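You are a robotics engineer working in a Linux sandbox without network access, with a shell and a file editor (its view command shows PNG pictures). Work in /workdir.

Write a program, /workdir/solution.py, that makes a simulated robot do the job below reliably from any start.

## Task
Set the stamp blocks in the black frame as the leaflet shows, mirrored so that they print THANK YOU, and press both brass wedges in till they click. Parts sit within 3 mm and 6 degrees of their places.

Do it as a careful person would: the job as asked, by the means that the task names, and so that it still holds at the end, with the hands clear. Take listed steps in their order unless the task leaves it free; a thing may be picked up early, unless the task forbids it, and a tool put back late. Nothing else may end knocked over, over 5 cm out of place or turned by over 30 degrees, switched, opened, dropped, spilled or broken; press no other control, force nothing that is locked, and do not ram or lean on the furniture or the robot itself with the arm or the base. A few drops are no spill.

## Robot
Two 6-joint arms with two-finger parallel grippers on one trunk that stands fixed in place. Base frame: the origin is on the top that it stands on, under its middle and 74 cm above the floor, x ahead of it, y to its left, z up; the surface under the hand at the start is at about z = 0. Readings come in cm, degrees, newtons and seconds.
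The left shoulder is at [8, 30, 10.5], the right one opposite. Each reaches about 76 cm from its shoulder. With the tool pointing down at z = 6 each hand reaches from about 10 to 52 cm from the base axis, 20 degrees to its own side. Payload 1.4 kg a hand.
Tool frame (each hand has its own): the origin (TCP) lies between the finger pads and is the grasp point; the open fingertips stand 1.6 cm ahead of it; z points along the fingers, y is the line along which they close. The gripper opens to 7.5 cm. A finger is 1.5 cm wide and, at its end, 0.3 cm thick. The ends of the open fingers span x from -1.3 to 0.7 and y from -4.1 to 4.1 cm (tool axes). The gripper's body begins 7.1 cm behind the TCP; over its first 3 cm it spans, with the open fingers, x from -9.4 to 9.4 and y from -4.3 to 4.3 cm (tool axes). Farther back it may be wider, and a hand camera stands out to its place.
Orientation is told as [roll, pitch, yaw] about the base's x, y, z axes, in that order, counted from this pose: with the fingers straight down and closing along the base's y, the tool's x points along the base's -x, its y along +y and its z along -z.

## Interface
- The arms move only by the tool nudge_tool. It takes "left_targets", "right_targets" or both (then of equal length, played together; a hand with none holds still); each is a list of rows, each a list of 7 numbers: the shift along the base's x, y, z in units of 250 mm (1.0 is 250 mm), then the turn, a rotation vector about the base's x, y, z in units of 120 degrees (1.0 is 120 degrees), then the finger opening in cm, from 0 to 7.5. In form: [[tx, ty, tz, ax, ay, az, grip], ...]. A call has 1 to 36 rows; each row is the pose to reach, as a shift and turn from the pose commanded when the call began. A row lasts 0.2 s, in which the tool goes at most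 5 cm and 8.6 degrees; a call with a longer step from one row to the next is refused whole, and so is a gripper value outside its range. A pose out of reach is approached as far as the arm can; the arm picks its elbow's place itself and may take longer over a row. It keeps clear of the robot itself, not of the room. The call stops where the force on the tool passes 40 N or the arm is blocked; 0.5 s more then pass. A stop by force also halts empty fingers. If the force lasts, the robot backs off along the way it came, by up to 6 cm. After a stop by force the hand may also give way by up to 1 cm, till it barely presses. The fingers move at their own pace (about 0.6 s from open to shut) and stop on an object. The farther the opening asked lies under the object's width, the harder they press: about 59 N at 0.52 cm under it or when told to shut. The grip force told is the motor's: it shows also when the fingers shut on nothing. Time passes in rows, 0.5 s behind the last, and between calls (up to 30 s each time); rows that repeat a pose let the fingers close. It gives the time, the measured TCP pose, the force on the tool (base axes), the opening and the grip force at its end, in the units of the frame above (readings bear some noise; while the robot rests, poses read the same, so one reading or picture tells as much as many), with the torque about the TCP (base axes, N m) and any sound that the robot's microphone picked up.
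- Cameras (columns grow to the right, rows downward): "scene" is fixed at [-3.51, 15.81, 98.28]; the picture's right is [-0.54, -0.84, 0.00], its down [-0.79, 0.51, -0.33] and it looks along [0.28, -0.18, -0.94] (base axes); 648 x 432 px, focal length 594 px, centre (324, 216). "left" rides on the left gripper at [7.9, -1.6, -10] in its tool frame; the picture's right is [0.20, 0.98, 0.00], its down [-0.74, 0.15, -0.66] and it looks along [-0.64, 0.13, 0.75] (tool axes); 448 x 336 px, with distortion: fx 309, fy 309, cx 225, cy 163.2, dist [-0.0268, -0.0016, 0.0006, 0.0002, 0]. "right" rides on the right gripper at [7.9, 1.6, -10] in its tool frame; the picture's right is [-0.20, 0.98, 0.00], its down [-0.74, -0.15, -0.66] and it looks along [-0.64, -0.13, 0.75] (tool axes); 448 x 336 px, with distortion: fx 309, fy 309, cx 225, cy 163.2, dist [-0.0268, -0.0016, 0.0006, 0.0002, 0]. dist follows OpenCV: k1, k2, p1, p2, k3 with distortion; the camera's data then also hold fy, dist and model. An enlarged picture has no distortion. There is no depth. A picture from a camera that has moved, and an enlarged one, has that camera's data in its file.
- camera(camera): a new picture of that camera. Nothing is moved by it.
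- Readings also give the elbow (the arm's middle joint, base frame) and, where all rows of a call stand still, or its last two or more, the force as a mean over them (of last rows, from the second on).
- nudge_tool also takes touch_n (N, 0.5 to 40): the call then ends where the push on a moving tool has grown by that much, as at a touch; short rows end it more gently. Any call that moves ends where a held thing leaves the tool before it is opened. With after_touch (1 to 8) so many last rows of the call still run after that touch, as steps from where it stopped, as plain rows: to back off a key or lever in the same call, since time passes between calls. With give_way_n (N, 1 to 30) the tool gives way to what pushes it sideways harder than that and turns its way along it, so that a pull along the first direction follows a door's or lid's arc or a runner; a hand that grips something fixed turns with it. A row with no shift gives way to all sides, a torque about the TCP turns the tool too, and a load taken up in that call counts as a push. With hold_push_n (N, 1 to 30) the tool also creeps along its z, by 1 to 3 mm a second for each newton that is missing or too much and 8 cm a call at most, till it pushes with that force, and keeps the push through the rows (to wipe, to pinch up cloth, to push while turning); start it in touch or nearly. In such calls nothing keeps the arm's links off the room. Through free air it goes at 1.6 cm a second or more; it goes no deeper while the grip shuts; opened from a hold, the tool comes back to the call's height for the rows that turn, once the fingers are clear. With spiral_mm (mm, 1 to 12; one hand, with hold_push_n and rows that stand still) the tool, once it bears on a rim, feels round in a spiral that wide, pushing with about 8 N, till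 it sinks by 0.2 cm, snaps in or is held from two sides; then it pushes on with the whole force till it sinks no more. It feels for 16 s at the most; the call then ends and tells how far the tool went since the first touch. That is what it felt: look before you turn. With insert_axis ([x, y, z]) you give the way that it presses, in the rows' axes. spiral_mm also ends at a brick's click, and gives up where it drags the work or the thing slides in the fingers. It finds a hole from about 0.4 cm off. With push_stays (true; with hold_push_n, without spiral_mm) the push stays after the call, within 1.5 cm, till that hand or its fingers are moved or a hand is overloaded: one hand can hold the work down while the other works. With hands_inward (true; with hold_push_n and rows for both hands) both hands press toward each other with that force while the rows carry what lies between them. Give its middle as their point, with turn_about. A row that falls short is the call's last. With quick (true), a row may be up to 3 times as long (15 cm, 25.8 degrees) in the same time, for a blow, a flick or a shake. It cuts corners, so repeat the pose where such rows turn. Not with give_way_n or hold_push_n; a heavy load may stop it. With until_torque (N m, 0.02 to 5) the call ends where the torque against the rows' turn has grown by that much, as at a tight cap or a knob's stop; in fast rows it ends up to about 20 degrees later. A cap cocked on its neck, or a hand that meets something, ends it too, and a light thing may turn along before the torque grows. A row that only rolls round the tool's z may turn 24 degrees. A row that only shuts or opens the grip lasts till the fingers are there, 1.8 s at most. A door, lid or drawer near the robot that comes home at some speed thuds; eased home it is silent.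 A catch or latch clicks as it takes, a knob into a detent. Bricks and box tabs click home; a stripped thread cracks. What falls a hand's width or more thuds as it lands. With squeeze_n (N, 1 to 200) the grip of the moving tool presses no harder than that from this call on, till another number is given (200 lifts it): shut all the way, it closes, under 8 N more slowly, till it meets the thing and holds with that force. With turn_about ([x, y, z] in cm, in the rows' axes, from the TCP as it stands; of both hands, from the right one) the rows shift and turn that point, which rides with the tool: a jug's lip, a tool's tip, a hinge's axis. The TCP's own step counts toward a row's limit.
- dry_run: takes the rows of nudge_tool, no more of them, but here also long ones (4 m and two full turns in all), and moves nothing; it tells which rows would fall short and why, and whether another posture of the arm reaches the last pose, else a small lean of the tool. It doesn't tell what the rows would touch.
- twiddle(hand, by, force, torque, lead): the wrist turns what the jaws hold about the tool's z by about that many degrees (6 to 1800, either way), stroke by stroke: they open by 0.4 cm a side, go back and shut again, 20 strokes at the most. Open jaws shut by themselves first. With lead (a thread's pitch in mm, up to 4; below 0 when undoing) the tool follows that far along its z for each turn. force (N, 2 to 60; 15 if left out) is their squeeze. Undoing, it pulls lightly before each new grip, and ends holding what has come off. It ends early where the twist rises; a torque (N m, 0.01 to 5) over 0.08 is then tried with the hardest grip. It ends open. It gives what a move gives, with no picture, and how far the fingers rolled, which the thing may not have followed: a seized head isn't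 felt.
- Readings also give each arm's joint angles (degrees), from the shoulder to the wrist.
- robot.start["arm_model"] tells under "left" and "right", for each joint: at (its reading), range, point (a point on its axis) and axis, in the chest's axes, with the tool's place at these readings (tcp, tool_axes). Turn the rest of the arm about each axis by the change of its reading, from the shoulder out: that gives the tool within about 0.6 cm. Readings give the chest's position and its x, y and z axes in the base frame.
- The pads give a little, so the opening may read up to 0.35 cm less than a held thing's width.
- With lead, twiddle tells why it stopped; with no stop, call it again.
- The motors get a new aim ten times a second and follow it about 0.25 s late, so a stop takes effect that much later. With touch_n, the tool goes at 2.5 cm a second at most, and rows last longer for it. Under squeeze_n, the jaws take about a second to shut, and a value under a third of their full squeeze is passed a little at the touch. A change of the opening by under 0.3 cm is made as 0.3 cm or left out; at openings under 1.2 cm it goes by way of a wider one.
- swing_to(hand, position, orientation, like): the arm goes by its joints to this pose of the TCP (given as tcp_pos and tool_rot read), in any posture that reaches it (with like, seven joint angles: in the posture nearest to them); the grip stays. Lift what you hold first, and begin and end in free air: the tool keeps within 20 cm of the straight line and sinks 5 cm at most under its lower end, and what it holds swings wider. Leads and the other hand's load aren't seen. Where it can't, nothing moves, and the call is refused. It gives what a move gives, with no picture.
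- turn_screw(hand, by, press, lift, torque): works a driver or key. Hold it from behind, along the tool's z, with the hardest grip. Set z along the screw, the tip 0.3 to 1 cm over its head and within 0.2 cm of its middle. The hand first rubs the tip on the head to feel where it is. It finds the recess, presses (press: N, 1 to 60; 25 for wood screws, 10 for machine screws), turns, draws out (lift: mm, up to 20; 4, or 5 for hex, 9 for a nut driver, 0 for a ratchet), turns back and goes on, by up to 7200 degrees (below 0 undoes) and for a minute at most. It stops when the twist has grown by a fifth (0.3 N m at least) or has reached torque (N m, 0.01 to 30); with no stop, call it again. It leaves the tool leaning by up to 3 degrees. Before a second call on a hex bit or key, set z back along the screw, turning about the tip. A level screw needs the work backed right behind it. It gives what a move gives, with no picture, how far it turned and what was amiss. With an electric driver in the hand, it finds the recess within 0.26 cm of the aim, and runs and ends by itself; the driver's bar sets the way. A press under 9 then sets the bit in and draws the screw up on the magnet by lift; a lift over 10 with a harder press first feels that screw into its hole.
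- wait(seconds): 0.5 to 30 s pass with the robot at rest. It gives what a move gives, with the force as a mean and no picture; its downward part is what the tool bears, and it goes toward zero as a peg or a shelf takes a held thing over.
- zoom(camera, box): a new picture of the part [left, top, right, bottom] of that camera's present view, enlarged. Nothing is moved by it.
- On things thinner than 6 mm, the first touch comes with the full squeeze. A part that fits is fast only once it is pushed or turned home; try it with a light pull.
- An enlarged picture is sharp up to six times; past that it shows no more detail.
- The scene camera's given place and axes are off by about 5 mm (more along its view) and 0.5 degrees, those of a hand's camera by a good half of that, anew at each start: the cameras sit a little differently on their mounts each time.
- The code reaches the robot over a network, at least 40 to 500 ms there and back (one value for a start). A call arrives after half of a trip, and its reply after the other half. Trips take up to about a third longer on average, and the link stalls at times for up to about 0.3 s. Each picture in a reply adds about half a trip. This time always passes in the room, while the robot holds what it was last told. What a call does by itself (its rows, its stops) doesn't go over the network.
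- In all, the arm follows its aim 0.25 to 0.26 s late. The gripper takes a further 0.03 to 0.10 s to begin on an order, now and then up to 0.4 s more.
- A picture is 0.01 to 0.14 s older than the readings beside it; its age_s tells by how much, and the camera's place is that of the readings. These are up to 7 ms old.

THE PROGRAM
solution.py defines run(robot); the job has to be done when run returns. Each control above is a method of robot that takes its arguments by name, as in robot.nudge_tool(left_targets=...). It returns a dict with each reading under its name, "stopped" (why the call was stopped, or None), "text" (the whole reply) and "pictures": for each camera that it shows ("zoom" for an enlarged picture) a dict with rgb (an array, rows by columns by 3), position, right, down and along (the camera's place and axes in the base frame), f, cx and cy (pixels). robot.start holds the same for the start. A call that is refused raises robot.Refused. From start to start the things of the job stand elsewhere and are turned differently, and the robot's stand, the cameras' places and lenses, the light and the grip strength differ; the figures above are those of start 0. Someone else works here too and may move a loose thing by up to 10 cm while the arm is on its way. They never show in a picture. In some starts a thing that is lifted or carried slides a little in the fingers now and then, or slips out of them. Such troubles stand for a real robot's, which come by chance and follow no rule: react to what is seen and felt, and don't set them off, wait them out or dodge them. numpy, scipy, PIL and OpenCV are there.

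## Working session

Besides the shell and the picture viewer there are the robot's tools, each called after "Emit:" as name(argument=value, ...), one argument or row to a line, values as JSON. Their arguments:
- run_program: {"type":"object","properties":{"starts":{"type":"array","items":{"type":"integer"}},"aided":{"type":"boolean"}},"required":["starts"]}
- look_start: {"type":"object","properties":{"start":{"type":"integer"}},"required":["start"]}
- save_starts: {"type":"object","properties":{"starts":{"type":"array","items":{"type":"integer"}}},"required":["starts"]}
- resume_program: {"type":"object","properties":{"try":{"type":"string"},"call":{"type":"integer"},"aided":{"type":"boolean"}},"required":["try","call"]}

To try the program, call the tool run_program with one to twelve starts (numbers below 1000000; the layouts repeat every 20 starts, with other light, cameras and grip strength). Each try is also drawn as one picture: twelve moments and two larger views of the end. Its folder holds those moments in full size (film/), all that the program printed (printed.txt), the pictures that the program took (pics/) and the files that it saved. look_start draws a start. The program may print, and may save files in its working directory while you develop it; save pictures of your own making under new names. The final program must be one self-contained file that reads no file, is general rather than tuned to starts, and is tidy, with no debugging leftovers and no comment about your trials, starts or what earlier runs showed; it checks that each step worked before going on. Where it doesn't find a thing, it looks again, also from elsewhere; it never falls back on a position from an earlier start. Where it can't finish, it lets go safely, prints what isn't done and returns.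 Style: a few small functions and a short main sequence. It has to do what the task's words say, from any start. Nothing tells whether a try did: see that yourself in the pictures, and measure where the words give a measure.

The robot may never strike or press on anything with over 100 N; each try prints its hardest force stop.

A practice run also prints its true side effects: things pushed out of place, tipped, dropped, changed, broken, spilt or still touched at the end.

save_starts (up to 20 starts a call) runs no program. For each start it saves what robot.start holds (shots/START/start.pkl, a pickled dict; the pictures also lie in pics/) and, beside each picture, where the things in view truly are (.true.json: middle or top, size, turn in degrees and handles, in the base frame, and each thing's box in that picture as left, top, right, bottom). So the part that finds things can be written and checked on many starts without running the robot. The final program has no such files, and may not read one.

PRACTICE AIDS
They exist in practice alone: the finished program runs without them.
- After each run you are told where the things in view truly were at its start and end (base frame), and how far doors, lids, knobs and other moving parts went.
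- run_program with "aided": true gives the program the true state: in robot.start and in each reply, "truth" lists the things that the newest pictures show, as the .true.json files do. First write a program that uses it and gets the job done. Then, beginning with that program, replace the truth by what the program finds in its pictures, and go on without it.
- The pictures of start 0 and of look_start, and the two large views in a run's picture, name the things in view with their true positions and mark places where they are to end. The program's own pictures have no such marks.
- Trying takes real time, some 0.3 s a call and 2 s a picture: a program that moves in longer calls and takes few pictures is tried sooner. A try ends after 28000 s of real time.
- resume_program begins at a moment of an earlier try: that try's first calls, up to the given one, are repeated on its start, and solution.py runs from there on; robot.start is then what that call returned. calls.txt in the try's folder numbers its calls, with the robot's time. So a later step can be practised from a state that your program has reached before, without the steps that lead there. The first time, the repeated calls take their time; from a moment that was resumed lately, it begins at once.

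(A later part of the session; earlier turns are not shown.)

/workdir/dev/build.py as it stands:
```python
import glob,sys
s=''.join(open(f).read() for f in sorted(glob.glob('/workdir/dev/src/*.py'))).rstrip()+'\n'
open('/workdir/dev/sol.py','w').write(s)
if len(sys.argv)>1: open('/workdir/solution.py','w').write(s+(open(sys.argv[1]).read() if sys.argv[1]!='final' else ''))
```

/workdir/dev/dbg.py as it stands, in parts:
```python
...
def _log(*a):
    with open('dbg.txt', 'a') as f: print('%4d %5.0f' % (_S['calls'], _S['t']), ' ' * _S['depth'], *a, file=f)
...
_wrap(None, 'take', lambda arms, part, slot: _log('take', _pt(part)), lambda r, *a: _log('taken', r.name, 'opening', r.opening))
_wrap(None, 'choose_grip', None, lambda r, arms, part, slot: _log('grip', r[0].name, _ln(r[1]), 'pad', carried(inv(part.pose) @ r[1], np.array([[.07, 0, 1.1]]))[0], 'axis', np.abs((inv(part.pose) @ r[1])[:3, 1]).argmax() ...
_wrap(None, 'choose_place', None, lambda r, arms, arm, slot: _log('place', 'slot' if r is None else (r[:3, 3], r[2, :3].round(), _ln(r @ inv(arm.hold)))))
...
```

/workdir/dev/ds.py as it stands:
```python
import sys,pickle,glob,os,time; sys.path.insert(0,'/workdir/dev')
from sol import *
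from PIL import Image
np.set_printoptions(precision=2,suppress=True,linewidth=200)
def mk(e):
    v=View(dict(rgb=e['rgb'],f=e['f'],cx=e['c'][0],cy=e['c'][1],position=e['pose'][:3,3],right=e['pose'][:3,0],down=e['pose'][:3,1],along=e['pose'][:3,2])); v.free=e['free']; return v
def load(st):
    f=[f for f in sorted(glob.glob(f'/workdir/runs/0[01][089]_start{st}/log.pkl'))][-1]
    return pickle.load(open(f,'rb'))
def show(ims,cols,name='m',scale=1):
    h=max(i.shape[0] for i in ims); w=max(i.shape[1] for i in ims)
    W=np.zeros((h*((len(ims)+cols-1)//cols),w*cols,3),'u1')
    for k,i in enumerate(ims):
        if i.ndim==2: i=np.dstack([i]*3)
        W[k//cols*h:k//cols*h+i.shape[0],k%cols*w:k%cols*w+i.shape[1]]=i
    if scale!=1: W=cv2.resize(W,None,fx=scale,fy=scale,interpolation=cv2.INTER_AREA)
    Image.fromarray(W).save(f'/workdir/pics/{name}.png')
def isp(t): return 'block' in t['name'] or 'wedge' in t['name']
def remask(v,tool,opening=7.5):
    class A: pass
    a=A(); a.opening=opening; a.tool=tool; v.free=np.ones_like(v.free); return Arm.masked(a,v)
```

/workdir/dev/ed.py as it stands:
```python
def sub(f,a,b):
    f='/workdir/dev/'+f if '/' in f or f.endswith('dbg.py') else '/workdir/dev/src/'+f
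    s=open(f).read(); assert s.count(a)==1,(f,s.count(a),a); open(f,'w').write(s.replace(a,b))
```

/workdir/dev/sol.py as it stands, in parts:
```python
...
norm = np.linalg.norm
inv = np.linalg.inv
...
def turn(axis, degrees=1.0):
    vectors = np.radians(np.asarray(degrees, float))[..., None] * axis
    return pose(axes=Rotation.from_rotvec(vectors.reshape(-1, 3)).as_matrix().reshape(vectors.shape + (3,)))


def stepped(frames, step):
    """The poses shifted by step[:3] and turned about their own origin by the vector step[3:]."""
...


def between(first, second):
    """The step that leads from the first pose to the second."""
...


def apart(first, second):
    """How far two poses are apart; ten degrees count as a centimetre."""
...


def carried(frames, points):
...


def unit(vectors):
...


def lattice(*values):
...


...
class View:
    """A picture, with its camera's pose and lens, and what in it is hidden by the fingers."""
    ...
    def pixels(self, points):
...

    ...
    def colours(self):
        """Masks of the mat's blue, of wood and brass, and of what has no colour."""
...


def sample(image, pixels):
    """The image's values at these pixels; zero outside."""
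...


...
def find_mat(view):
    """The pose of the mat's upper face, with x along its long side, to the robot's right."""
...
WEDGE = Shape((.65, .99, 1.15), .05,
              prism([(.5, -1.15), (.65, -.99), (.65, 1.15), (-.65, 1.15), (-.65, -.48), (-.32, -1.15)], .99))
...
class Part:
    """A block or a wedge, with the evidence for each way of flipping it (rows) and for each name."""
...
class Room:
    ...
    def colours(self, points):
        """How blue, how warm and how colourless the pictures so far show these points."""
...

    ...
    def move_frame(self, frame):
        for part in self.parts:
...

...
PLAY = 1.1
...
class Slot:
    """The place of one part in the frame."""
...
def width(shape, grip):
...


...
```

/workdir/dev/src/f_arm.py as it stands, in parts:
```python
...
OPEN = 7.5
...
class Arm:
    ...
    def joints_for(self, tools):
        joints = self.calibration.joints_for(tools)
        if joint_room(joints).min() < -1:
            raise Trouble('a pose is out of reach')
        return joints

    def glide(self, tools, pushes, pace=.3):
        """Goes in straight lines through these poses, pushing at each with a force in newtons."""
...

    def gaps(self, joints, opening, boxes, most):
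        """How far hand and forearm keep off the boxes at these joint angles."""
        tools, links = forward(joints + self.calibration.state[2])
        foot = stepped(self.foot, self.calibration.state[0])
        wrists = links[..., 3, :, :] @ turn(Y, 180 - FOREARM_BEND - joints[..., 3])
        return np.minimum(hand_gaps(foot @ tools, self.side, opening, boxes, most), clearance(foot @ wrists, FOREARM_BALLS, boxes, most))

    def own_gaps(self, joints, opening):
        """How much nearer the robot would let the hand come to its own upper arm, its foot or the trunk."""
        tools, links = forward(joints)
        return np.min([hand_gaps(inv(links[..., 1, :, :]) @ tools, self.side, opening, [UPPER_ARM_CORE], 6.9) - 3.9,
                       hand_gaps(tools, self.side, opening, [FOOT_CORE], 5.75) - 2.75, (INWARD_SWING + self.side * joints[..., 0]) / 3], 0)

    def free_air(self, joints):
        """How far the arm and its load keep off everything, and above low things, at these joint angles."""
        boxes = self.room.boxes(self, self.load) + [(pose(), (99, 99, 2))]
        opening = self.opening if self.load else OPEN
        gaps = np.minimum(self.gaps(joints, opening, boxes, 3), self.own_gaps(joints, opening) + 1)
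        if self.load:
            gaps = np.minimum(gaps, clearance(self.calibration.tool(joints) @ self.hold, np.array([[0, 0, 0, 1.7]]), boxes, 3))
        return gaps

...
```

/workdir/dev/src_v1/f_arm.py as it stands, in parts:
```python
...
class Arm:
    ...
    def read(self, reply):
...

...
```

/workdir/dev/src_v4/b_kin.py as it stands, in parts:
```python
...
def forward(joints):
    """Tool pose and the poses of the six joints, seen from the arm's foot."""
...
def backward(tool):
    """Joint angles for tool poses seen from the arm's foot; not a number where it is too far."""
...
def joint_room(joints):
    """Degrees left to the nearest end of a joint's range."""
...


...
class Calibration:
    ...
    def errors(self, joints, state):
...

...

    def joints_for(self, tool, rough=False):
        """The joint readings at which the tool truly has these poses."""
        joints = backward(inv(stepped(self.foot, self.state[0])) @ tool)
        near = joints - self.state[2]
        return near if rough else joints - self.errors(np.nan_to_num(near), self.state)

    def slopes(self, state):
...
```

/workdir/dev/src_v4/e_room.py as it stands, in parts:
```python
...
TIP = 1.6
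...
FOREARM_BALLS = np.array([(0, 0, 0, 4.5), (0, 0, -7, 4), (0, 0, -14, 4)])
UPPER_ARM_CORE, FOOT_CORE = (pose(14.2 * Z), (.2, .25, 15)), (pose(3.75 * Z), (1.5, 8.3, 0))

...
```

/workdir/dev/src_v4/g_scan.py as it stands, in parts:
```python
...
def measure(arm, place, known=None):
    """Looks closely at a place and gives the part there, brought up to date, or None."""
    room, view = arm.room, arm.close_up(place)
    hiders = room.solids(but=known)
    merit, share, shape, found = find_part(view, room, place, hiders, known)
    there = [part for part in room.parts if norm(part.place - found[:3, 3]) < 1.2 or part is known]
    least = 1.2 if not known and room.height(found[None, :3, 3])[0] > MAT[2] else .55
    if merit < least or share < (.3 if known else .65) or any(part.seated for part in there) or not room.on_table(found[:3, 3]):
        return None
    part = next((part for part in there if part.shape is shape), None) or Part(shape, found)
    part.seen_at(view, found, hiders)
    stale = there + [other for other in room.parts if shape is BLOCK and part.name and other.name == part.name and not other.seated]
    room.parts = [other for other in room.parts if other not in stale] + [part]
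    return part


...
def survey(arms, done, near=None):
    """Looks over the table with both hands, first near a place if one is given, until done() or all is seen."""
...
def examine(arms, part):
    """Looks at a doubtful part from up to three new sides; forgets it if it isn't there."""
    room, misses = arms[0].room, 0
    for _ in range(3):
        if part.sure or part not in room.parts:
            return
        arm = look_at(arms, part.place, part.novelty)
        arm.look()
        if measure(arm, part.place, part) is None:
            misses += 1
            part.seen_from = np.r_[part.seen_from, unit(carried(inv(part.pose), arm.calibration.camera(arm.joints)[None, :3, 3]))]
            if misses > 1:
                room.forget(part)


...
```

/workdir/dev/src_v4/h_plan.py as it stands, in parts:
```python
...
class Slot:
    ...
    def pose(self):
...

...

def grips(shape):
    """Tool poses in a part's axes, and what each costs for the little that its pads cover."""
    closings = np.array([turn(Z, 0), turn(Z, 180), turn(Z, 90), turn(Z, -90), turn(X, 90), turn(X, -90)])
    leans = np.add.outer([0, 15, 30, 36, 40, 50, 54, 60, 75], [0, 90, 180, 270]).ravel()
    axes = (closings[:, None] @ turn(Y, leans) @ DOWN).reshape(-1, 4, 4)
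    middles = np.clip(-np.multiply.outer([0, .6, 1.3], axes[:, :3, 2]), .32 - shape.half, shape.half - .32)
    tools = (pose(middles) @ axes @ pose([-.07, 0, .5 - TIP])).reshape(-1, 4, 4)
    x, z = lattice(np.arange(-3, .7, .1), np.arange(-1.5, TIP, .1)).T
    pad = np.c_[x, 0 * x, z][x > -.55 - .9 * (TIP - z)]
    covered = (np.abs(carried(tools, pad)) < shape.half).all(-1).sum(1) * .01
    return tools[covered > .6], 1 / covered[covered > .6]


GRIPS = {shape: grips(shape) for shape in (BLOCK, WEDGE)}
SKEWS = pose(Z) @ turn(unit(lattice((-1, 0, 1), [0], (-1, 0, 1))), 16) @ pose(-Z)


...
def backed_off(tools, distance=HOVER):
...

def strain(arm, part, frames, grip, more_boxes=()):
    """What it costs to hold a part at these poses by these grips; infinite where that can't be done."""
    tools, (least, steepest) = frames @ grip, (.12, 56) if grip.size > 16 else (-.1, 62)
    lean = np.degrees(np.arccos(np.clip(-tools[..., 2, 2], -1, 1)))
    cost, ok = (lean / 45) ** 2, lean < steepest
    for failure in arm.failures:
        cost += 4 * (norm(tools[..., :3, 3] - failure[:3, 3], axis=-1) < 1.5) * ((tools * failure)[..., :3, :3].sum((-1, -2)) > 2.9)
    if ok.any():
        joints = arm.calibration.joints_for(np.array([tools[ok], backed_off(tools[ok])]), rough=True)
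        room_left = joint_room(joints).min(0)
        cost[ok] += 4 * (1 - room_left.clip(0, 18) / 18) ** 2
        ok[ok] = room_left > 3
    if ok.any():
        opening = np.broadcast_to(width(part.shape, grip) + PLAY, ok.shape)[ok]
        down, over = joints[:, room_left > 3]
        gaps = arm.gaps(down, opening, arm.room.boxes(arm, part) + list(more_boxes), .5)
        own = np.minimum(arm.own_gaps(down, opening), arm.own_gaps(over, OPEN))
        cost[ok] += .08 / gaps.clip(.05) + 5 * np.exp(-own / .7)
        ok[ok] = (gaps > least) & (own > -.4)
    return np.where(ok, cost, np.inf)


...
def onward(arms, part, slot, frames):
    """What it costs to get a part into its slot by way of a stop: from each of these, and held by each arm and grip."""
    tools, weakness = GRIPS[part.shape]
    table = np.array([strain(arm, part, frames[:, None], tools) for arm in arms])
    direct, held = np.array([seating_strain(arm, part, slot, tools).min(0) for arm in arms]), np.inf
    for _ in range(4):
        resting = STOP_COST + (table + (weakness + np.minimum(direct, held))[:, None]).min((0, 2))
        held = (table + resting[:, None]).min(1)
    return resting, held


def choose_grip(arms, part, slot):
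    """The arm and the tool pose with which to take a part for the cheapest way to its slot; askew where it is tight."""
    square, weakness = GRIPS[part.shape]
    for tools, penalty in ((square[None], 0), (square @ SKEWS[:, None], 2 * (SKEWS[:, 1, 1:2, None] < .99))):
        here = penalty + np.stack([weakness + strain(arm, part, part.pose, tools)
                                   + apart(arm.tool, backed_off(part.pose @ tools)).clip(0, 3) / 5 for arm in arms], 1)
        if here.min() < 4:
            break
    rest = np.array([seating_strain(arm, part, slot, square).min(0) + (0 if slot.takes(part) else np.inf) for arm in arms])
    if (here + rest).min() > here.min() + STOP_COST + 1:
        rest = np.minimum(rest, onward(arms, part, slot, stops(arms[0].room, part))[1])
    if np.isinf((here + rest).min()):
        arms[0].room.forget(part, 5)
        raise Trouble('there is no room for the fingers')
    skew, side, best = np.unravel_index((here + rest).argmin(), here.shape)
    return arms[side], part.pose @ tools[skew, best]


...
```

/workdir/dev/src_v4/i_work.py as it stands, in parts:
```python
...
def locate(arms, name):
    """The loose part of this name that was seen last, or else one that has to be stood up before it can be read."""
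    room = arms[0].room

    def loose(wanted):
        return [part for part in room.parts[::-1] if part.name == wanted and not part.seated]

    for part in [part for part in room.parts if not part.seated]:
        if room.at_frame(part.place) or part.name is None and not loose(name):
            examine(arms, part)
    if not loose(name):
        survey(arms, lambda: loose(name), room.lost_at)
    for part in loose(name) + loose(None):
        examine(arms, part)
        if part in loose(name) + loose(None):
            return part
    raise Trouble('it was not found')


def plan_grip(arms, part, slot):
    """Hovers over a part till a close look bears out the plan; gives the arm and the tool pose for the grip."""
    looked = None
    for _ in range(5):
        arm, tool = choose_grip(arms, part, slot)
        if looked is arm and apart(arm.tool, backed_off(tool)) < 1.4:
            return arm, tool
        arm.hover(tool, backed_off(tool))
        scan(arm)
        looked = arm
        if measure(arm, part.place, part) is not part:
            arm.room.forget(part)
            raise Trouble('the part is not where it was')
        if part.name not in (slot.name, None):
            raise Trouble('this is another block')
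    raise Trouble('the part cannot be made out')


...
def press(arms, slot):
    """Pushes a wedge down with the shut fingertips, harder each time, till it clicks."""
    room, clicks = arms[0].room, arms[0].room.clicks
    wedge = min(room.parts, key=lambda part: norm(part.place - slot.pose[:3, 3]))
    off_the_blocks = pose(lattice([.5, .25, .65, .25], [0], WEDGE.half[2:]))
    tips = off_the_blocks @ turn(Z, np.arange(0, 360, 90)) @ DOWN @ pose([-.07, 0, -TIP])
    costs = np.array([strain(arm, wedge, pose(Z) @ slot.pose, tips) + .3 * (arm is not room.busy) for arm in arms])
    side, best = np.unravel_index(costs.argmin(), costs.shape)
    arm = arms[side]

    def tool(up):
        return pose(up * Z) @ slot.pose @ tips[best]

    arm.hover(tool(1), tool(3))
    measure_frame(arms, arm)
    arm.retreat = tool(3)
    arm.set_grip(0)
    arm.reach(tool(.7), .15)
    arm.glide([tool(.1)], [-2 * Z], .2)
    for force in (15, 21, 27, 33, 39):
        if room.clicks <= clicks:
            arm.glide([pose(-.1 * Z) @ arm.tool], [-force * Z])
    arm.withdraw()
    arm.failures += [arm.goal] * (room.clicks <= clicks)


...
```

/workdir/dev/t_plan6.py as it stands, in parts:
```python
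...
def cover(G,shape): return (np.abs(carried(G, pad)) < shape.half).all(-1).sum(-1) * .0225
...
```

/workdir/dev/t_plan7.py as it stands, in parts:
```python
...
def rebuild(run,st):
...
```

```bash
cd /workdir/dev && python3 - <<'E'
from ed import sub
sub('b_kin.py','''    def joints_for(self, tool, rough=False):
        """The joint readings at which the tool truly has these poses."""
        joints = backward(inv(stepped(self.foot, self.state[0])) @ tool)
        near = joints - self.state[2]
        return near if rough else joints - self.errors(np.nan_to_num(near), self.state)
''','''    def angles_for(self, tool):
        """The true joint angles at which the tool has these poses."""
        return backward(inv(stepped(self.foot, self.state[0])) @ tool)

    def readings(self, angles):
        return angles - self.errors(np.nan_to_num(angles - self.state[2]), self.state)
''')
sub('f_arm.py','joints = self.calibration.joints_for(tools)','joints = self.calibration.readings(self.calibration.angles_for(tools))')
sub('f_arm.py','''    def gaps(self, joints, opening, boxes, most):
        """How far hand and forearm keep off the boxes at these joint angles."""
        tools, links = forward(joints + self.calibration.state[2])
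''','''    def gaps(self, angles, opening, boxes, most):
        """How far hand and forearm keep off the boxes at these true joint angles."""
        tools, links = forward(angles)
''')
sub('f_arm.py','FOREARM_BEND - joints[..., 3])','FOREARM_BEND - angles[..., 3])')
sub('f_arm.py','self.gaps(joints, opening, boxes, 3)','self.gaps(joints + self.calibration.state[2], opening, boxes, 3)')
sub('f_arm.py','''        """How much nearer the robot would let the hand come to its own upper arm, its foot or the trunk."""
        tools, links = forward(joints)
''','''        """How much nearer the robot would let the hand come to its own upper arm, the arms' feet or the trunk."""
        tools, links = forward(joints)
        feet = [(pose([0, y, 3.75]), FOOT_CORE) for y in (0, -2 * self.foot[1, 3])]
''')
sub('f_arm.py','[FOOT_CORE], 5.75)','feet, 5.75)')
sub('e_room.py',"(pose(3.75 * Z), (1.5, 8.3, 0))","(1.5, 8.3, 0)")
sub('h_plan.py','''def grips(shape):
    """Tool poses in a part's axes, and what each costs for the little that its pads cover."""
''','''def weakness(shape, tools):
    """What it costs that the pads cover little of a part, for tool poses in the part's axes."""
    x, z = lattice(np.arange(-3, .7, .1), np.arange(-1.5, TIP, .1)).T
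    pad = np.c_[x, 0 * x, z][x > -.55 - .9 * (TIP - z)]
    covered = (np.abs(carried(tools, pad)) < shape.half).all(-1).sum(-1) * .01
    return np.where(covered > .45, 1 / covered.clip(.45), np.inf)


def grips(shape):
    """Firm grips, as tool poses in a part's axes."""
''')
sub('h_plan.py','''    x, z = lattice(np.arange(-3, .7, .1), np.arange(-1.5, TIP, .1)).T
    pad = np.c_[x, 0 * x, z][x > -.55 - .9 * (TIP - z)]
    covered = (np.abs(carried(tools, pad)) < shape.half).all(-1).sum(1) * .01
    return tools[covered > .6], 1 / covered[covered > .6]
''','''    return tools[weakness(shape, tools) < 1.65]
''')
sub('h_plan.py','''SKEWS = pose(Z) @ turn(unit(lattice((-1, 0, 1), [0], (-1, 0, 1))), 16) @ pose(-Z)
''','''SKEWS = np.array([pose([shift, 0, 1]) @ turn(axis, 16) @ pose(-Z)
                  for shift in (0, -.5, .5, -.9, .9) for axis in unit(lattice((0, -1, 1), [0], (0, -1, 1)))])
''')
sub('h_plan.py','cost += 4 * (norm(tools','cost += 8 * (norm(tools')
sub('h_plan.py','''        joints = arm.calibration.joints_for(np.array([tools[ok], backed_off(tools[ok])]), rough=True)
        room_left = joint_room(joints).min(0)
''','''        angles = arm.calibration.angles_for(np.array([tools[ok], backed_off(tools[ok])]))
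        room_left = joint_room(angles - arm.calibration.state[2]).min(0)
''')
sub('h_plan.py','''        down, over = joints[:, room_left > 3]
''','''        down, over = angles[:, room_left > 3]
''')
sub('h_plan.py','''        own = np.minimum(arm.own_gaps(down, opening), arm.own_gaps(over, OPEN))
        cost[ok] += .08 / gaps.clip(.05) + 5 * np.exp(-own / .7)
''','''        own = np.minimum(arm.own_gaps(arm.calibration.readings(down), opening), arm.own_gaps(arm.calibration.readings(over), OPEN))
        cost[ok] += .08 / gaps.clip(.05) + 5 * np.exp(-own / .7) + 20 * (.3 - own).clip(0)
''')
sub('h_plan.py','''    tools, weakness = GRIPS[part.shape]
''','''    tools = GRIPS[part.shape]
''')
sub('h_plan.py','(table + (weakness + np.minimum(direct, held))[:, None])','(table + (weakness(part.shape, tools) + np.minimum(direct, held))[:, None])')
sub('h_plan.py','''def choose_grip(arms, part, slot):
    """The arm and the tool pose with which to take a part for the cheapest way to its slot; askew where it is tight."""
    square, weakness = GRIPS[part.shape]
    for tools, penalty in ((square[None], 0), (square @ SKEWS[:, None], 2 * (SKEWS[:, 1, 1:2, None] < .99))):
        here = penalty + np.stack([weakness + strain(arm, part, part.pose, tools)
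                                   + apart(arm.tool, backed_off(part.pose @ tools)).clip(0, 3) / 5 for arm in arms], 1)
''','''def choose_grip(arms, part, slot, inertia):
    """The arm and the tool pose with which to take a part for the cheapest way to its slot; askew where it is tight.

    Inertia is the cost of leaving the spot over which a hand hovers.
    """
    square = GRIPS[part.shape]
    for skews in (SKEWS[:1], SKEWS):
        tools = square @ skews[:, None]
        flaws = weakness(part.shape, tools) + 2 * (skews[:, 1, 1:2] < .99)
        here = np.stack([flaws + strain(arm, part, part.pose, tools)
                         + inertia * (apart(arm.tool, backed_off(part.pose @ tools)) / 3).clip(0, 1) for arm in arms], 1)
''')
sub('h_plan.py','if here.min() < 4:','if here.min() < 3.4 + inertia:')
sub('i_work.py','''    for _ in range(5):
        arm, tool = choose_grip(arms, part, slot)
''','''    for inertia in (.6, .6, 2, 6, 20):
        arm, tool = choose_grip(arms, part, slot, inertia)
''')
sub('i_work.py','''    if not loose(name):
        survey(''','''    if not loose(name) and (len(room.parts) < 12 or not loose(None)):
        survey(''')
sub('g_scan.py',"if part.sure or part not in room.parts:","if part.sure or part not in room.parts or len(part.seen_from) > 8:")
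sub('g_scan.py',"""    part = next((part for part in there if part.shape is shape), None) or Part(shape, found)
""","""    part = min([part for part in there if part.shape is shape] or [Part(shape, found)], key=lambda part: norm(part.place - found[:3, 3]))
""")
sub('i_work.py',"lattice([.5, .25, .65, .25], [0], WEDGE.half[2:])","lattice([.4, .2, .55, .2], [0], WEDGE.half[2:])")
sub('i_work.py','''    costs = np.array([strain(arm, wedge, pose(Z) @ slot.pose, tips) + .3 * (arm is not room.busy) for arm in arms])
''','''    costs = np.array([strain(arm, wedge, pose(Z) @ slot.pose, tips) + .3 * (arm is not room.busy) + [0, .5, 0, .5] for arm in arms])
''')
sub('i_work.py','''    for force in (15, 21, 27, 33, 39):
        if room.clicks <= clicks:
            arm.glide([pose(-.1 * Z) @ arm.tool], [-force * Z])
''','''    for force in (15, 21, 27, 32, 36):
        if room.clicks <= clicks:
            arm.glide([tool(between(tool(0), arm.tool)[2] - .1)], [-force * (Z + .06 * slot.pose[:3, 0])])
''')
sub('i_work.py','''    """Pushes a wedge down with the shut fingertips, harder each time, till it clicks."""''','''    """Pushes a wedge down, and a little against the blocks, with the shut fingertips; harder each time, till it clicks."""''')
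sub('dbg.py',"lambda r, arms, part, slot: _log('grip', r[0].name","lambda r, arms, part, slot, *a: _log('grip', r[0].name")
sub('dbg.py',"r[0].calibration.joints_for(r[1]).round()","r[0].calibration.angles_for(r[1]).round()")
E
python3 build.py; cat t_plan.py; cat t_plan6.py | head -20
```

```text
from ds import *
from multiprocessing import Pool
import sol
cv2.setNumThreads(1)
class R: pass
def true_part(t,W):
    """pose guess from truth (lying parts: from fits)"""
def world(st):
    D=load(st); S=pickle.load(open(f'/workdir/shots/{st}/start.pkl','rb')); r=R(); r.start=S
    room=Room(D['mat']); room.views=[remask(mk(e),e['tool']) for e in D['log']]; room.find_frame(); room.find_leaflet()
    last={}
    for x in pickle.load(open('mar.pkl','rb')):
        if x['st']==st and not x['rej']: last[x['i']]=x
    for x in last.values():
        p=Part(WEDGE if x['name']=='wedge' else BLOCK,D['W']@x['pose']); p.evidence=x['ev']; p.evidence[0,NAMES.index(x['name']) if p.shape is BLOCK else 0]+=2; room.parts.append(p)
    return room,[Arm(r,n,room) for n in ('left','right')]
def one(st):
    room,arms=world(st); out=[]; U=[]; loose=list(room.parts)
    for ri,row in enumerate(ROWS):
        for k,name in enumerate(row):
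            c=[p for p in loose if p.name==name] or [p for p in loose if p.shape is (WEDGE if k==5 else BLOCK) and p.name=='K']
            slot=Slot(room,ri,k)
            if not c:
                p=Part(BLOCK,slot.pose); p.seated=True; room.parts.append(p); continue
            p=c[0]; loose.remove(p); slot.name=p.name; s=f'{name}'; t0=time.time()
            for n in range(5):
                try:
                    arm,tool=choose_grip(arms,p,slot); arm.load=p; arm.hold=inv(tool)@p.pose
                    goal=choose_place(arms,arm,slot); fin=goal is None; goal=slot.pose if fin else goal; T=goal@inv(arm.hold); arm.load=None
                except Trouble as e: s+=' !!'+str(e)+str(p.place); break
                ln=lambda T: np.degrees(np.arccos(-T[2,2].clip(-1,1)))*np.sign(-T[2,0])
                s+=f' {arm.name[0]}{ln(tool):.0f}>{ln(T):.0f}'; g=inv(p.pose)@tool; U.append((p.shape is WEDGE,np.abs(g[:3,1]).argmax(),fin,*np.round(carried(g,np.array([[.07,0,1.1]]))[0],1)+0)); p.pose=goal
                if fin: break
            p.pose=slot.pose; p.seated=True; out.append((s,n,time.time()-t0))
    return out,U
if __name__=='__main__':
    print({k.half[0]:len(v[0]) for k,v in GRIPS.items()})
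    O=Pool(2).map(one,range(20))
    O=[o[0] for o in O]
    for st,o in enumerate(O): print(st,' | '.join(x[0] for x in o if x[1]>0 or '!' in x[0] or '45' in x[0]))
    A=np.array([x[1:] for o in O for x in o]); print(np.bincount(A[:,0].astype(int)),A[:,1].mean(),A[:,1].max())
from t_plan import *
x, z = lattice(np.arange(-3, .7, .15), np.arange(-1.5, TIP, .15)).T
pad = np.c_[x, 0 * x, z][x > -.55 - .9 * (TIP - z)]
def cover(G,shape): return (np.abs(carried(G, pad)) < shape.half).all(-1).sum(-1) * .0225
OTHER=lambda arm:(pose([0,-60*arm.side,3.75]),FOOT_CORE[1])
def best(arm,p,G,op=None):
    room=arm.room; tools=p.pose@G; lean=np.degrees(np.arccos(-tools[:,2,2].clip(-1,1))); k=lean<56; tools,G=tools[k],G[k]
    J=arm.calibration.joints_for(np.array([tools,backed_off(tools)])); ok=joint_room(J).min(0)>3
    if not ok.any(): return -9
    j=J[0,ok]; op=width(p.shape,G[ok])+PLAY if op is None else op
    g=arm.gaps(j,op,[b for b in room.boxes(arm,p) if tuple(b[1])!=(6,8.5,20)],.5); o=np.minimum(np.minimum(arm.own_gaps(j,op),arm.own_gaps(J[1,ok],OPEN)),hand_gaps(forward(j)[0],arm.side,op,[OTHER(arm)],9)-2.75)
    return np.max(o-99*(g<.12)).clip(-9)
def job(a):
    st,near=a; room,arms=world(st); p=min(room.parts,key=lambda p:norm(p.place[:2]-near)); rng=np.random.default_rng(0); out=[]
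    sq=GRIPS[p.shape][0]; sk=(sq@SKEWS[:,None]).reshape(-1,4,4)
    sh=(sk@pose(np.array([[-.5,0,0],[.5,0,0],[-.9,0,0],[.9,0,0],[0,0,-.2]]))[:,None]).reshape(-1,4,4); c=cover(sh,p.shape)
    top=p.place+Z*(np.abs(p.pose[2,:3])@p.shape.half); n=20000
    off=(rng.uniform(-1,1,(n,3))*(p.shape.half-.3))@p.pose[:3,:3].T*[1,1,0]
    T=pose(top+off)@turn(Z,rng.uniform(-180,180,n))@turn(Y,rng.uniform(0,50,n))@turn(Z,rng.uniform(-180,180,n))@DOWN@pose([-.07,0,-TIP])
    for k in range(14):
```

```bash
cd /workdir/dev && python3 - <<'E'
from ed import sub
sub('i_work.py','(Z + .06 * slot.pose[:3, 0])','(Z + .1 * slot.pose[:3, 0])')
E
python3 build.py; sed -i 's/choose_grip(arms,p,slot)/choose_grip(arms,p,slot,.6)/; s/len(v\[0\])/len(v)/' t_plan.py
cat > t_plan8.py <<'E'
from t_plan import *
from t_plan7 import rebuild
room,arms,p=rebuild('019_start6',6); room.find_leaflet=None
slot=Slot(room,1,0); p.evidence[:2,8]=3
for k in range(4):
    t0=time.time()
    arm,tool=choose_grip(arms,p,slot,.6); g=inv(p.pose)@tool; q=arm.calibration.readings(arm.calibration.angles_for(np.array([tool,backed_off(tool)])))
    print(arm.name,q[0].round(),'own',arm.own_gaps(q,np.array([width(p.shape,g)+PLAY,OPEN])),'weak',weakness(p.shape,g[None]),'w',width(p.shape,g),strain(arm,p,p.pose,g[None]),time.time()-t0)
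    arm.failures.append(tool)
E
OMP_NUM_THREADS=1 python3 t_plan8.py; time OMP_NUM_THREADS=1 OPENBLAS_NUM_THREADS=1 python3 t_plan.py
```

```text
right [ 48.  -6. 140.  63.   8. -19.] own [0.35 1.49] weak [1.28] w 2.319687685572395 [3.63] 6.835824966430664
right [ 65. -11. 141.  63.  -8. -42.] own [0.23 1.56] weak [0.74] w 2.3956009046660394 [5.86] 6.713391542434692
right [ 48.  -6. 140.  63.   8. -19.] own [0.35 1.49] weak [1.28] w 2.319687685572395 [11.63] 6.66713285446167
right [ 65. -11. 141.  63.  -8. -42.] own [0.23 1.56] weak [0.74] w 2.3956009046660394 [13.86] 6.8862693309783936
{np.float64(0.8): 648, np.float64(0.65): 648}
0 wedge l0>0 r-36>54 | U l0>0 l0>0 | Y l0>0 l0>0 | heart r-0>0 l50>-40 r30>30 | wedge l-0>0 r-36>54
1 K l15>15 l15>15 | A l15>15 r30>30 | T l-0>0 r30>30 | wedge l41>-30 r30>30 | Y l0>0 l0>0 | wedge l0>0 r-36>54
2 N l15>15 l0>0 | H l-20>-20 l-36>54 l0>0 | wedge l-35>54 l0>0 | wedge l27>0 r-36>54
3 N l-0>0 l0>0 | wedge l50>-40 l0>0 | heart r15>15 l0>0 | wedge r50>-40 l0>0
4 K r15>15 r-36>54 r15>15 | A l-0>0 r30>30 | H l-0>0 r30>30 | wedge l0>0 r50>-40 | U l15>15 r30>30 | Y r-36>54 r30>30 | wedge l21>15 r-36>54
5 N r15>15 r30>30 | T l-36>54 r30>30 | wedge l25>-15 r50>-40 | O l-0>0 r30>30 | heart r0>0 r30>30 | wedge r-0>0 r-36>54
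6 N l0>0 l0>0 | H l-0>0 l0>0 | T r-40>-40 l0>0 | wedge l-15>-15 r-36>54 | heart r-36>54 l0>0 | wedge l0>0 r-36>54
7 H l-0>0 r30>30 | wedge l-0>0 r-36>54 | O r-5>15 r30>30 | Y l0>0 l0>0 | heart r15>15 r30>30 | wedge l-36>54 r30>30
8 A r15>15 l0>0 | wedge l12>-15 r-36>54 | Y r-36>54 l0>0
9 A r15>15 l50>-40 l0>0 | wedge l-0>0 l-36>54 l0>0 | U l15>15 l0>0 | Y l15>15 l0>0 | wedge l32>-36 l0>0
10 N r-0>0 l0>0 | A r15>15 l0>0 | T l0>0 r30>30 | wedge l-26>30 r-36>54 r30>30 | flower r-36>54 l0>0 | O r0>0 l0>0 | wedge l-0>0 r-36>54
11 N r0>0 r30>30 | T l0>0 l-36>54 r30>30 | wedge l-26>0 r-36>54 | O r-18>-18 r-40>50 r30>30 | Y r-36>-36 r30>30 | wedge r-0>0 r-36>54
12 K l15>15 r-40>50 r15>15 | N r-0>0 l0>0 | A r15>15 r30>30 | T l-0>0 r30>30 | wedge r15>15 r-36>54 | O r0>0 l0>0 | Y l0>0 l-40>50 l0>0 | heart r0>0 r30>30
13 N r30>30 l-36>54 r30>30 | T l-0>0 r30>30 | wedge l45>-40 r36>36 | Y r-0>0 r30>30 | heart r0>0 r30>30 | wedge r-0>0 r-36>54
14 K l0>0 r0>0 | T r0>0 r30>30 | wedge l-0>0 r-36>54 | Y r0>0 r30>30
15 K r-0>0 r15>15 | H l0>0 r30>30 | wedge l30>30 r-36>54 | O r-0>0 r30>30 | heart r-0>0 r30>30 | wedge l-0>0 r-36>54
16 K l0>0 l-40>50 | N r15>15 l0>0 | H l-36>54 l0>0 | T l-30>-30 l50>-40 l0>0 | wedge l19>-15 r-36>54 | Y r-0>0 r-36>54
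17 T l0>0 r30>30 | wedge l-0>0 r-36>54 | U l-0>0 l0>0 | Y r15>15 l0>0 | heart r-0>0 r30>30 | wedge r0>0 r-36>54
18 A l0>0 l0>0 | wedge l15>15 r-36>54 | O l0>0 l0>0 | Y r-0>0 l0>0 | heart r-0>0 l0>0 | wedge r0>0 l-36>54 l0>0
19 N l15>15 l0>0 | wedge l0>0 l-36>54 r30>30 | heart r0>0 r30>30 | wedge r22>-15 r-36>54
[114  97  14] 3.4111798752678766 18.967643976211548
real	7m1.179s
user	13m13.766s
sys	0m18.150s
```

Emit:
save_starts(
  starts=[1000,1001,1002,1003,1004,1005,1006,1007,1008,1009,1010,1011,1012,1013,1014,1015,1016,1017,1018,1019],
)

```text
shots/1000: start.pkl, pics/000_scene.true.json, pics/000_right.true.json, pics/000_left.true.json
shots/1001: start.pkl, pics/000_scene.true.json, pics/000_right.true.json, pics/000_left.true.json
shots/1002: start.pkl, pics/000_scene.true.json, pics/000_right.true.json, pics/000_left.true.json
shots/1003: start.pkl, pics/000_scene.true.json, pics/000_right.true.json, pics/000_left.true.json
shots/1004: start.pkl, pics/000_scene.true.json, pics/000_right.true.json, pics/000_left.true.json
shots/1005: start.pkl, pics/000_scene.true.json, pics/000_right.true.json, pics/000_left.true.json
shots/1006: start.pkl, pics/000_scene.true.json, pics/000_right.true.json, pics/000_left.true.json
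shots/1007: start.pkl, pics/000_scene.true.json, pics/000_right.true.json, pics/000_left.true.json
shots/1008: start.pkl, pics/000_scene.true.json, pics/000_right.true.json, pics/000_left.true.json
shots/1009: start.pkl, pics/000_scene.true.json, pics/000_right.true.json, pics/000_left.true.json
shots/1010: start.pkl, pics/000_scene.true.json, pics/000_right.true.json, pics/000_left.true.json
shots/1011: start.pkl, pics/000_scene.true.json, pics/000_right.true.json, pics/000_left.true.json
shots/1012: start.pkl, pics/000_scene.true.json, pics/000_right.true.json, pics/000_left.true.json
shots/1013: start.pkl, pics/000_scene.true.json, pics/000_right.true.json, pics/000_left.true.json
shots/1014: start.pkl, pics/000_scene.true.json, pics/000_right.true.json, pics/000_left.true.json
shots/1015: start.pkl, pics/000_scene.true.json, pics/000_right.true.json, pics/000_left.true.json
shots/1016: start.pkl, pics/000_scene.true.json, pics/000_right.true.json, pics/000_left.true.json
shots/1017: start.pkl, pics/000_scene.true.json, pics/000_right.true.json, pics/000_left.true.json
shots/1018: start.pkl, pics/000_scene.true.json, pics/000_right.true.json, pics/000_left.true.json
shots/1019: start.pkl, pics/000_scene.true.json, pics/000_right.true.json, pics/000_left.true.json
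```

Emit:
save_starts(
  starts=[1020,1021,1022,1023,1024,1025,1026,1027,1028,1029,1030,1031,1032,1033,1034,1035,1036,1037,1038,1039],
)

```text
shots/1020: start.pkl, pics/000_scene.true.json, pics/000_right.true.json, pics/000_left.true.json
shots/1021: start.pkl, pics/000_scene.true.json, pics/000_right.true.json, pics/000_left.true.json
shots/1022: start.pkl, pics/000_scene.true.json, pics/000_right.true.json, pics/000_left.true.json
shots/1023: start.pkl, pics/000_scene.true.json, pics/000_right.true.json, pics/000_left.true.json
shots/1024: start.pkl, pics/000_scene.true.json, pics/000_right.true.json, pics/000_left.true.json
shots/1025: start.pkl, pics/000_scene.true.json, pics/000_right.true.json, pics/000_left.true.json
shots/1026: start.pkl, pics/000_scene.true.json, pics/000_right.true.json, pics/000_left.true.json
shots/1027: start.pkl, pics/000_scene.true.json, pics/000_right.true.json, pics/000_left.true.json
shots/1028: start.pkl, pics/000_scene.true.json, pics/000_right.true.json, pics/000_left.true.json
shots/1029: start.pkl, pics/000_scene.true.json, pics/000_right.true.json, pics/000_left.true.json
shots/1030: start.pkl, pics/000_scene.true.json, pics/000_right.true.json, pics/000_left.true.json
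shots/1031: start.pkl, pics/000_scene.true.json, pics/000_right.true.json, pics/000_left.true.json
shots/1032: start.pkl, pics/000_scene.true.json, pics/000_right.true.json, pics/000_left.true.json
shots/1033: start.pkl, pics/000_scene.true.json, pics/000_right.true.json, pics/000_left.true.json
shots/1034: start.pkl, pics/000_scene.true.json, pics/000_right.true.json, pics/000_left.true.json
shots/1035: start.pkl, pics/000_scene.true.json, pics/000_right.true.json, pics/000_left.true.json
shots/1036: start.pkl, pics/000_scene.true.json, pics/000_right.true.json, pics/000_left.true.json
shots/1037: start.pkl, pics/000_scene.true.json, pics/000_right.true.json, pics/000_left.true.json
shots/1038: start.pkl, pics/000_scene.true.json, pics/000_right.true.json, pics/000_left.true.json
shots/1039: start.pkl, pics/000_scene.true.json, pics/000_right.true.json, pics/000_left.true.json
```

```bash
cd /workdir/dev && cat > t_mat2.py <<'E'
from ds import *
import json
from multiprocessing import Pool
def one(st):
    S=pickle.load(open(f'/workdir/shots/{st}/start.pkl','rb')); v=View(S['pictures']['scene']); m=find_mat(v)
    T=json.load(open(f'/workdir/shots/{st}/pics/000_scene.true.json')); T=T if isinstance(T,list) else T.get('things',T)
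    t=[t for t in T if t['name']=='craft mat']
    pts=carried(m,lattice(np.arange(-23,24,1.),np.arange(-11,12,1.),[0])); blue=sample(np.float32(v.colours()[0]),v.pixels(pts)).mean()
    if not t: return st,None
    P=[t['centre'][:2] for t in T if 'block' in t['name'] or 'wedge' in t['name']]
    return st,(m[:2,3]-t[0]['centre'][:2]).round(1),round(np.degrees(np.arctan2(m[1,0],m[0,0]))-t[0]['yaw'],1),round(blue,2),t[0]['centre'],S['arm_model']['left']['point'][0], S['left_tcp_pos']
if __name__=='__main__':
    for x in Pool(2).map(one,[0,6]+list(range(1000,1040))): print(*x)
E
OMP_NUM_THREADS=1 python3 t_mat2.py
```

```text
0 [-0.2 -1. ] 0.0 0.83 [27.5, -1.0, 0.3] [6.0, 30.0, -4.09] [39.85, 29.62, 11.21]
6 [ 0.2 -0.3] 0.5 0.84 [22.5, -1.0, 0.3] [6.0, 30.0, -4.09] [39.89, 29.61, 12.4]
1000 [0.2 0.2] 0.0 0.83 [27.5, -1.0, 0.3] [6.0, 30.0, -4.09] [39.82, 29.64, 11.17]
1001 [-0.5  0.5] -0.5 0.82 [32.5, -1.0, 0.3] [6.0, 30.0, -4.09] [39.86, 29.67, 11.33]
1002 [0.5 0.2] -0.5 0.66 [27.5, 4.0, 0.3] [6.0, 30.0, -4.09] [39.7, 29.61, 11.21]
1003 [-0.2  0.8] 0.0 0.78 [27.5, 4.0, 0.3] [6.0, 30.0, -4.09] [39.92, 29.66, 10.93]
1004 [-0.2 -1.5] -0.5 0.84 [32.5, -6.0, 0.3] [6.0, 30.0, -4.09] [39.77, 29.59, 11.01]
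1005 [ 0.  -0.2] 0.0 0.74 [27.5, -6.0, 0.3] [6.0, 30.0, -4.09] [39.82, 29.68, 11.23]
1006 [0.  0.2] 0.0 0.84 [22.5, -1.0, 0.3] [6.0, 30.0, -4.09] [39.91, 29.62, 12.37]
1007 [-0.5  1.3] 0.5 0.79 [32.5, -1.0, 0.3] [6.0, 30.0, -4.09] [39.83, 29.65, 11.19]
1008 [0.2 0. ] 0.5 0.75 [27.5, -1.0, 0.3] [6.0, 30.0, -4.09] [39.68, 29.64, 11.22]
1009 [-0.8 -1. ] 0.0 0.78 [32.5, 4.0, 0.3] [6.0, 30.0, -4.09] [39.67, 29.67, 11.01]
1010 [0.5 1. ] -1.0 0.84 [27.5, -1.0, 0.3] [6.0, 30.0, -4.09] [39.53, 29.64, 11.28]
1011 [-0.5  0.5] 0.0 0.78 [27.5, -11.0, 0.3] [6.0, 30.0, -4.09] [39.86, 29.64, 11.16]
1012 [-0.5 -0.2] 0.0 0.73 [32.5, -1.0, 0.3] [6.0, 30.0, -4.09] [39.86, 29.57, 11.32]
1013 [0.5 0. ] 0.5 0.83 [32.5, -1.0, 0.3] [6.0, 30.0, -4.09] [39.74, 29.65, 11.29]
1014 [ 0.  -0.5] 0.0 0.67 [27.5, -6.0, 0.3] [6.0, 30.0, -4.09] [39.39, 29.64, 11.32]
1015 [-0.5 -0.5] 0.0 0.63 [32.5, -6.0, 0.3] [6.0, 30.0, -4.09] [39.93, 29.64, 10.27]
1016 [ 0.5 -1. ] 0.0 0.83 [32.5, 9.0, 0.3] [6.0, 30.0, -4.09] [39.81, 29.64, 11.64]
1017 [-0.2 -0.2] 0.5 0.69 [32.5, -1.0, 0.3] [6.0, 30.0, -4.09] [39.86, 29.62, 10.82]
1018 [0.2 0.2] 0.0 0.73 [22.5, -1.0, 0.3] [6.0, 30.0, -4.09] [39.75, 29.62, 12.15]
1019 [-0.2 -0.5] 0.5 0.62 [27.5, -1.0, 0.3] [6.0, 30.0, -4.09] [39.45, 29.61, 11.33]
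1020 [0.8 0.2] -1.5 0.61 [27.5, -1.0, 0.3] [6.0, 30.0, -4.09] [39.83, 29.62, 11.21]
1021 [ 0.5 -0.2] 0.0 0.84 [32.5, -1.0, 0.3] [6.0, 30.0, -4.09] [39.91, 29.65, 11.33]
1022 [ 1. -0.] -0.5 0.8 [27.5, 4.0, 0.3] [6.0, 30.0, -4.09] [39.7, 29.62, 11.23]
1023 [0.8 0. ] 0.0 0.8 [27.5, 4.0, 0.3] [6.0, 30.0, -4.09] [39.91, 29.64, 10.94]
1024 [ 0.2 -1. ] 0.0 0.75 [32.5, -6.0, 0.3] [6.0, 30.0, -4.09] [39.74, 29.61, 11.02]
1025 [ 0.8 -1.2] 0.5 0.81 [27.5, -6.0, 0.3] [6.0, 30.0, -4.09] [39.79, 29.66, 11.21]
1026 [0. 1.] 1.0 0.82 [22.5, -1.0, 0.3] [6.0, 30.0, -4.09] [39.9, 29.62, 12.4]
1027 [-1.   1.5] -0.5 0.75 [32.5, -1.0, 0.3] [6.0, 30.0, -4.09] [39.79, 29.64, 11.2]
1028 [-1.  -0.8] -1.0 0.79 [27.5, -1.0, 0.3] [6.0, 30.0, -4.09] [39.67, 29.63, 11.22]
1029 [-0.8  0.8] 0.0 0.8 [32.5, 4.0, 0.3] [6.0, 30.0, -4.09] [39.7, 29.68, 11.01]
1030 [0.5 0. ] -0.5 0.84 [27.5, -1.0, 0.3] [6.0, 30.0, -4.09] [39.54, 29.65, 11.28]
1031 [-0.2  1. ] 0.0 0.81 [27.5, -11.0, 0.3] [6.0, 30.0, -4.09] [39.84, 29.6, 11.2]
1032 [-0.2 -1. ] 0.0 0.65 [32.5, -1.0, 0.3] [6.0, 30.0, -4.09] [39.85, 29.61, 11.31]
1033 [0.2 0.5] 0.5 0.83 [32.5, -1.0, 0.3] [6.0, 30.0, -4.09] [39.75, 29.64, 11.29]
1034 [-1.5  0.2] 0.5 0.65 [27.5, -6.0, 0.3] [6.0, 30.0, -4.09] [39.42, 29.61, 11.3]
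1035 [ 1. -1.] 0.5 0.72 [32.5, -6.0, 0.3] [6.0, 30.0, -4.09] [39.92, 29.61, 10.27]
1036 [-0.5  0. ] 0.0 0.83 [32.5, 9.0, 0.3] [6.0, 30.0, -4.09] [39.8, 29.65, 11.61]
1037 [-0.5 -0.2] 0.0 0.78 [32.5, -1.0, 0.3] [6.0, 30.0, -4.09] [39.82, 29.63, 10.84]
1038 [0. 1.] 0.0 0.7 [22.5, -1.0, 0.3] [6.0, 30.0, -4.09] [39.78, 29.63, 12.17]
1039 [-0.2 -0.8] 0.5 0.76 [27.5, -1.0, 0.3] [6.0, 30.0, -4.09] [39.48, 29.59, 11.3]
```

```bash
cd /workdir && cat > dev/x_move.py <<'E'

exec(open('/workdir/dev/dbg.py').read())
import os
_st = int(os.getcwd().split('start')[-1]); _ins = insert; _done = []
def insert(arms, arm, slot):
    if 200 <= _st < 300 and slot.name in ('A', 'O') and slot.name not in _done:
        _done.append(slot.name); _log('SHIFTED')
        arm.room.move_frame(stepped(arm.room.frame, np.array([2, 6, 0, 0, 0, 12] if slot.name == 'A' else [-1.5, -1.7, 0, 0, 0, 0])))
    return _ins(arms, arm, slot)
E
python3 dev/build.py dev/x_move.py && cp -r dev/src dev/src_v5
```

```text
(no output)
```

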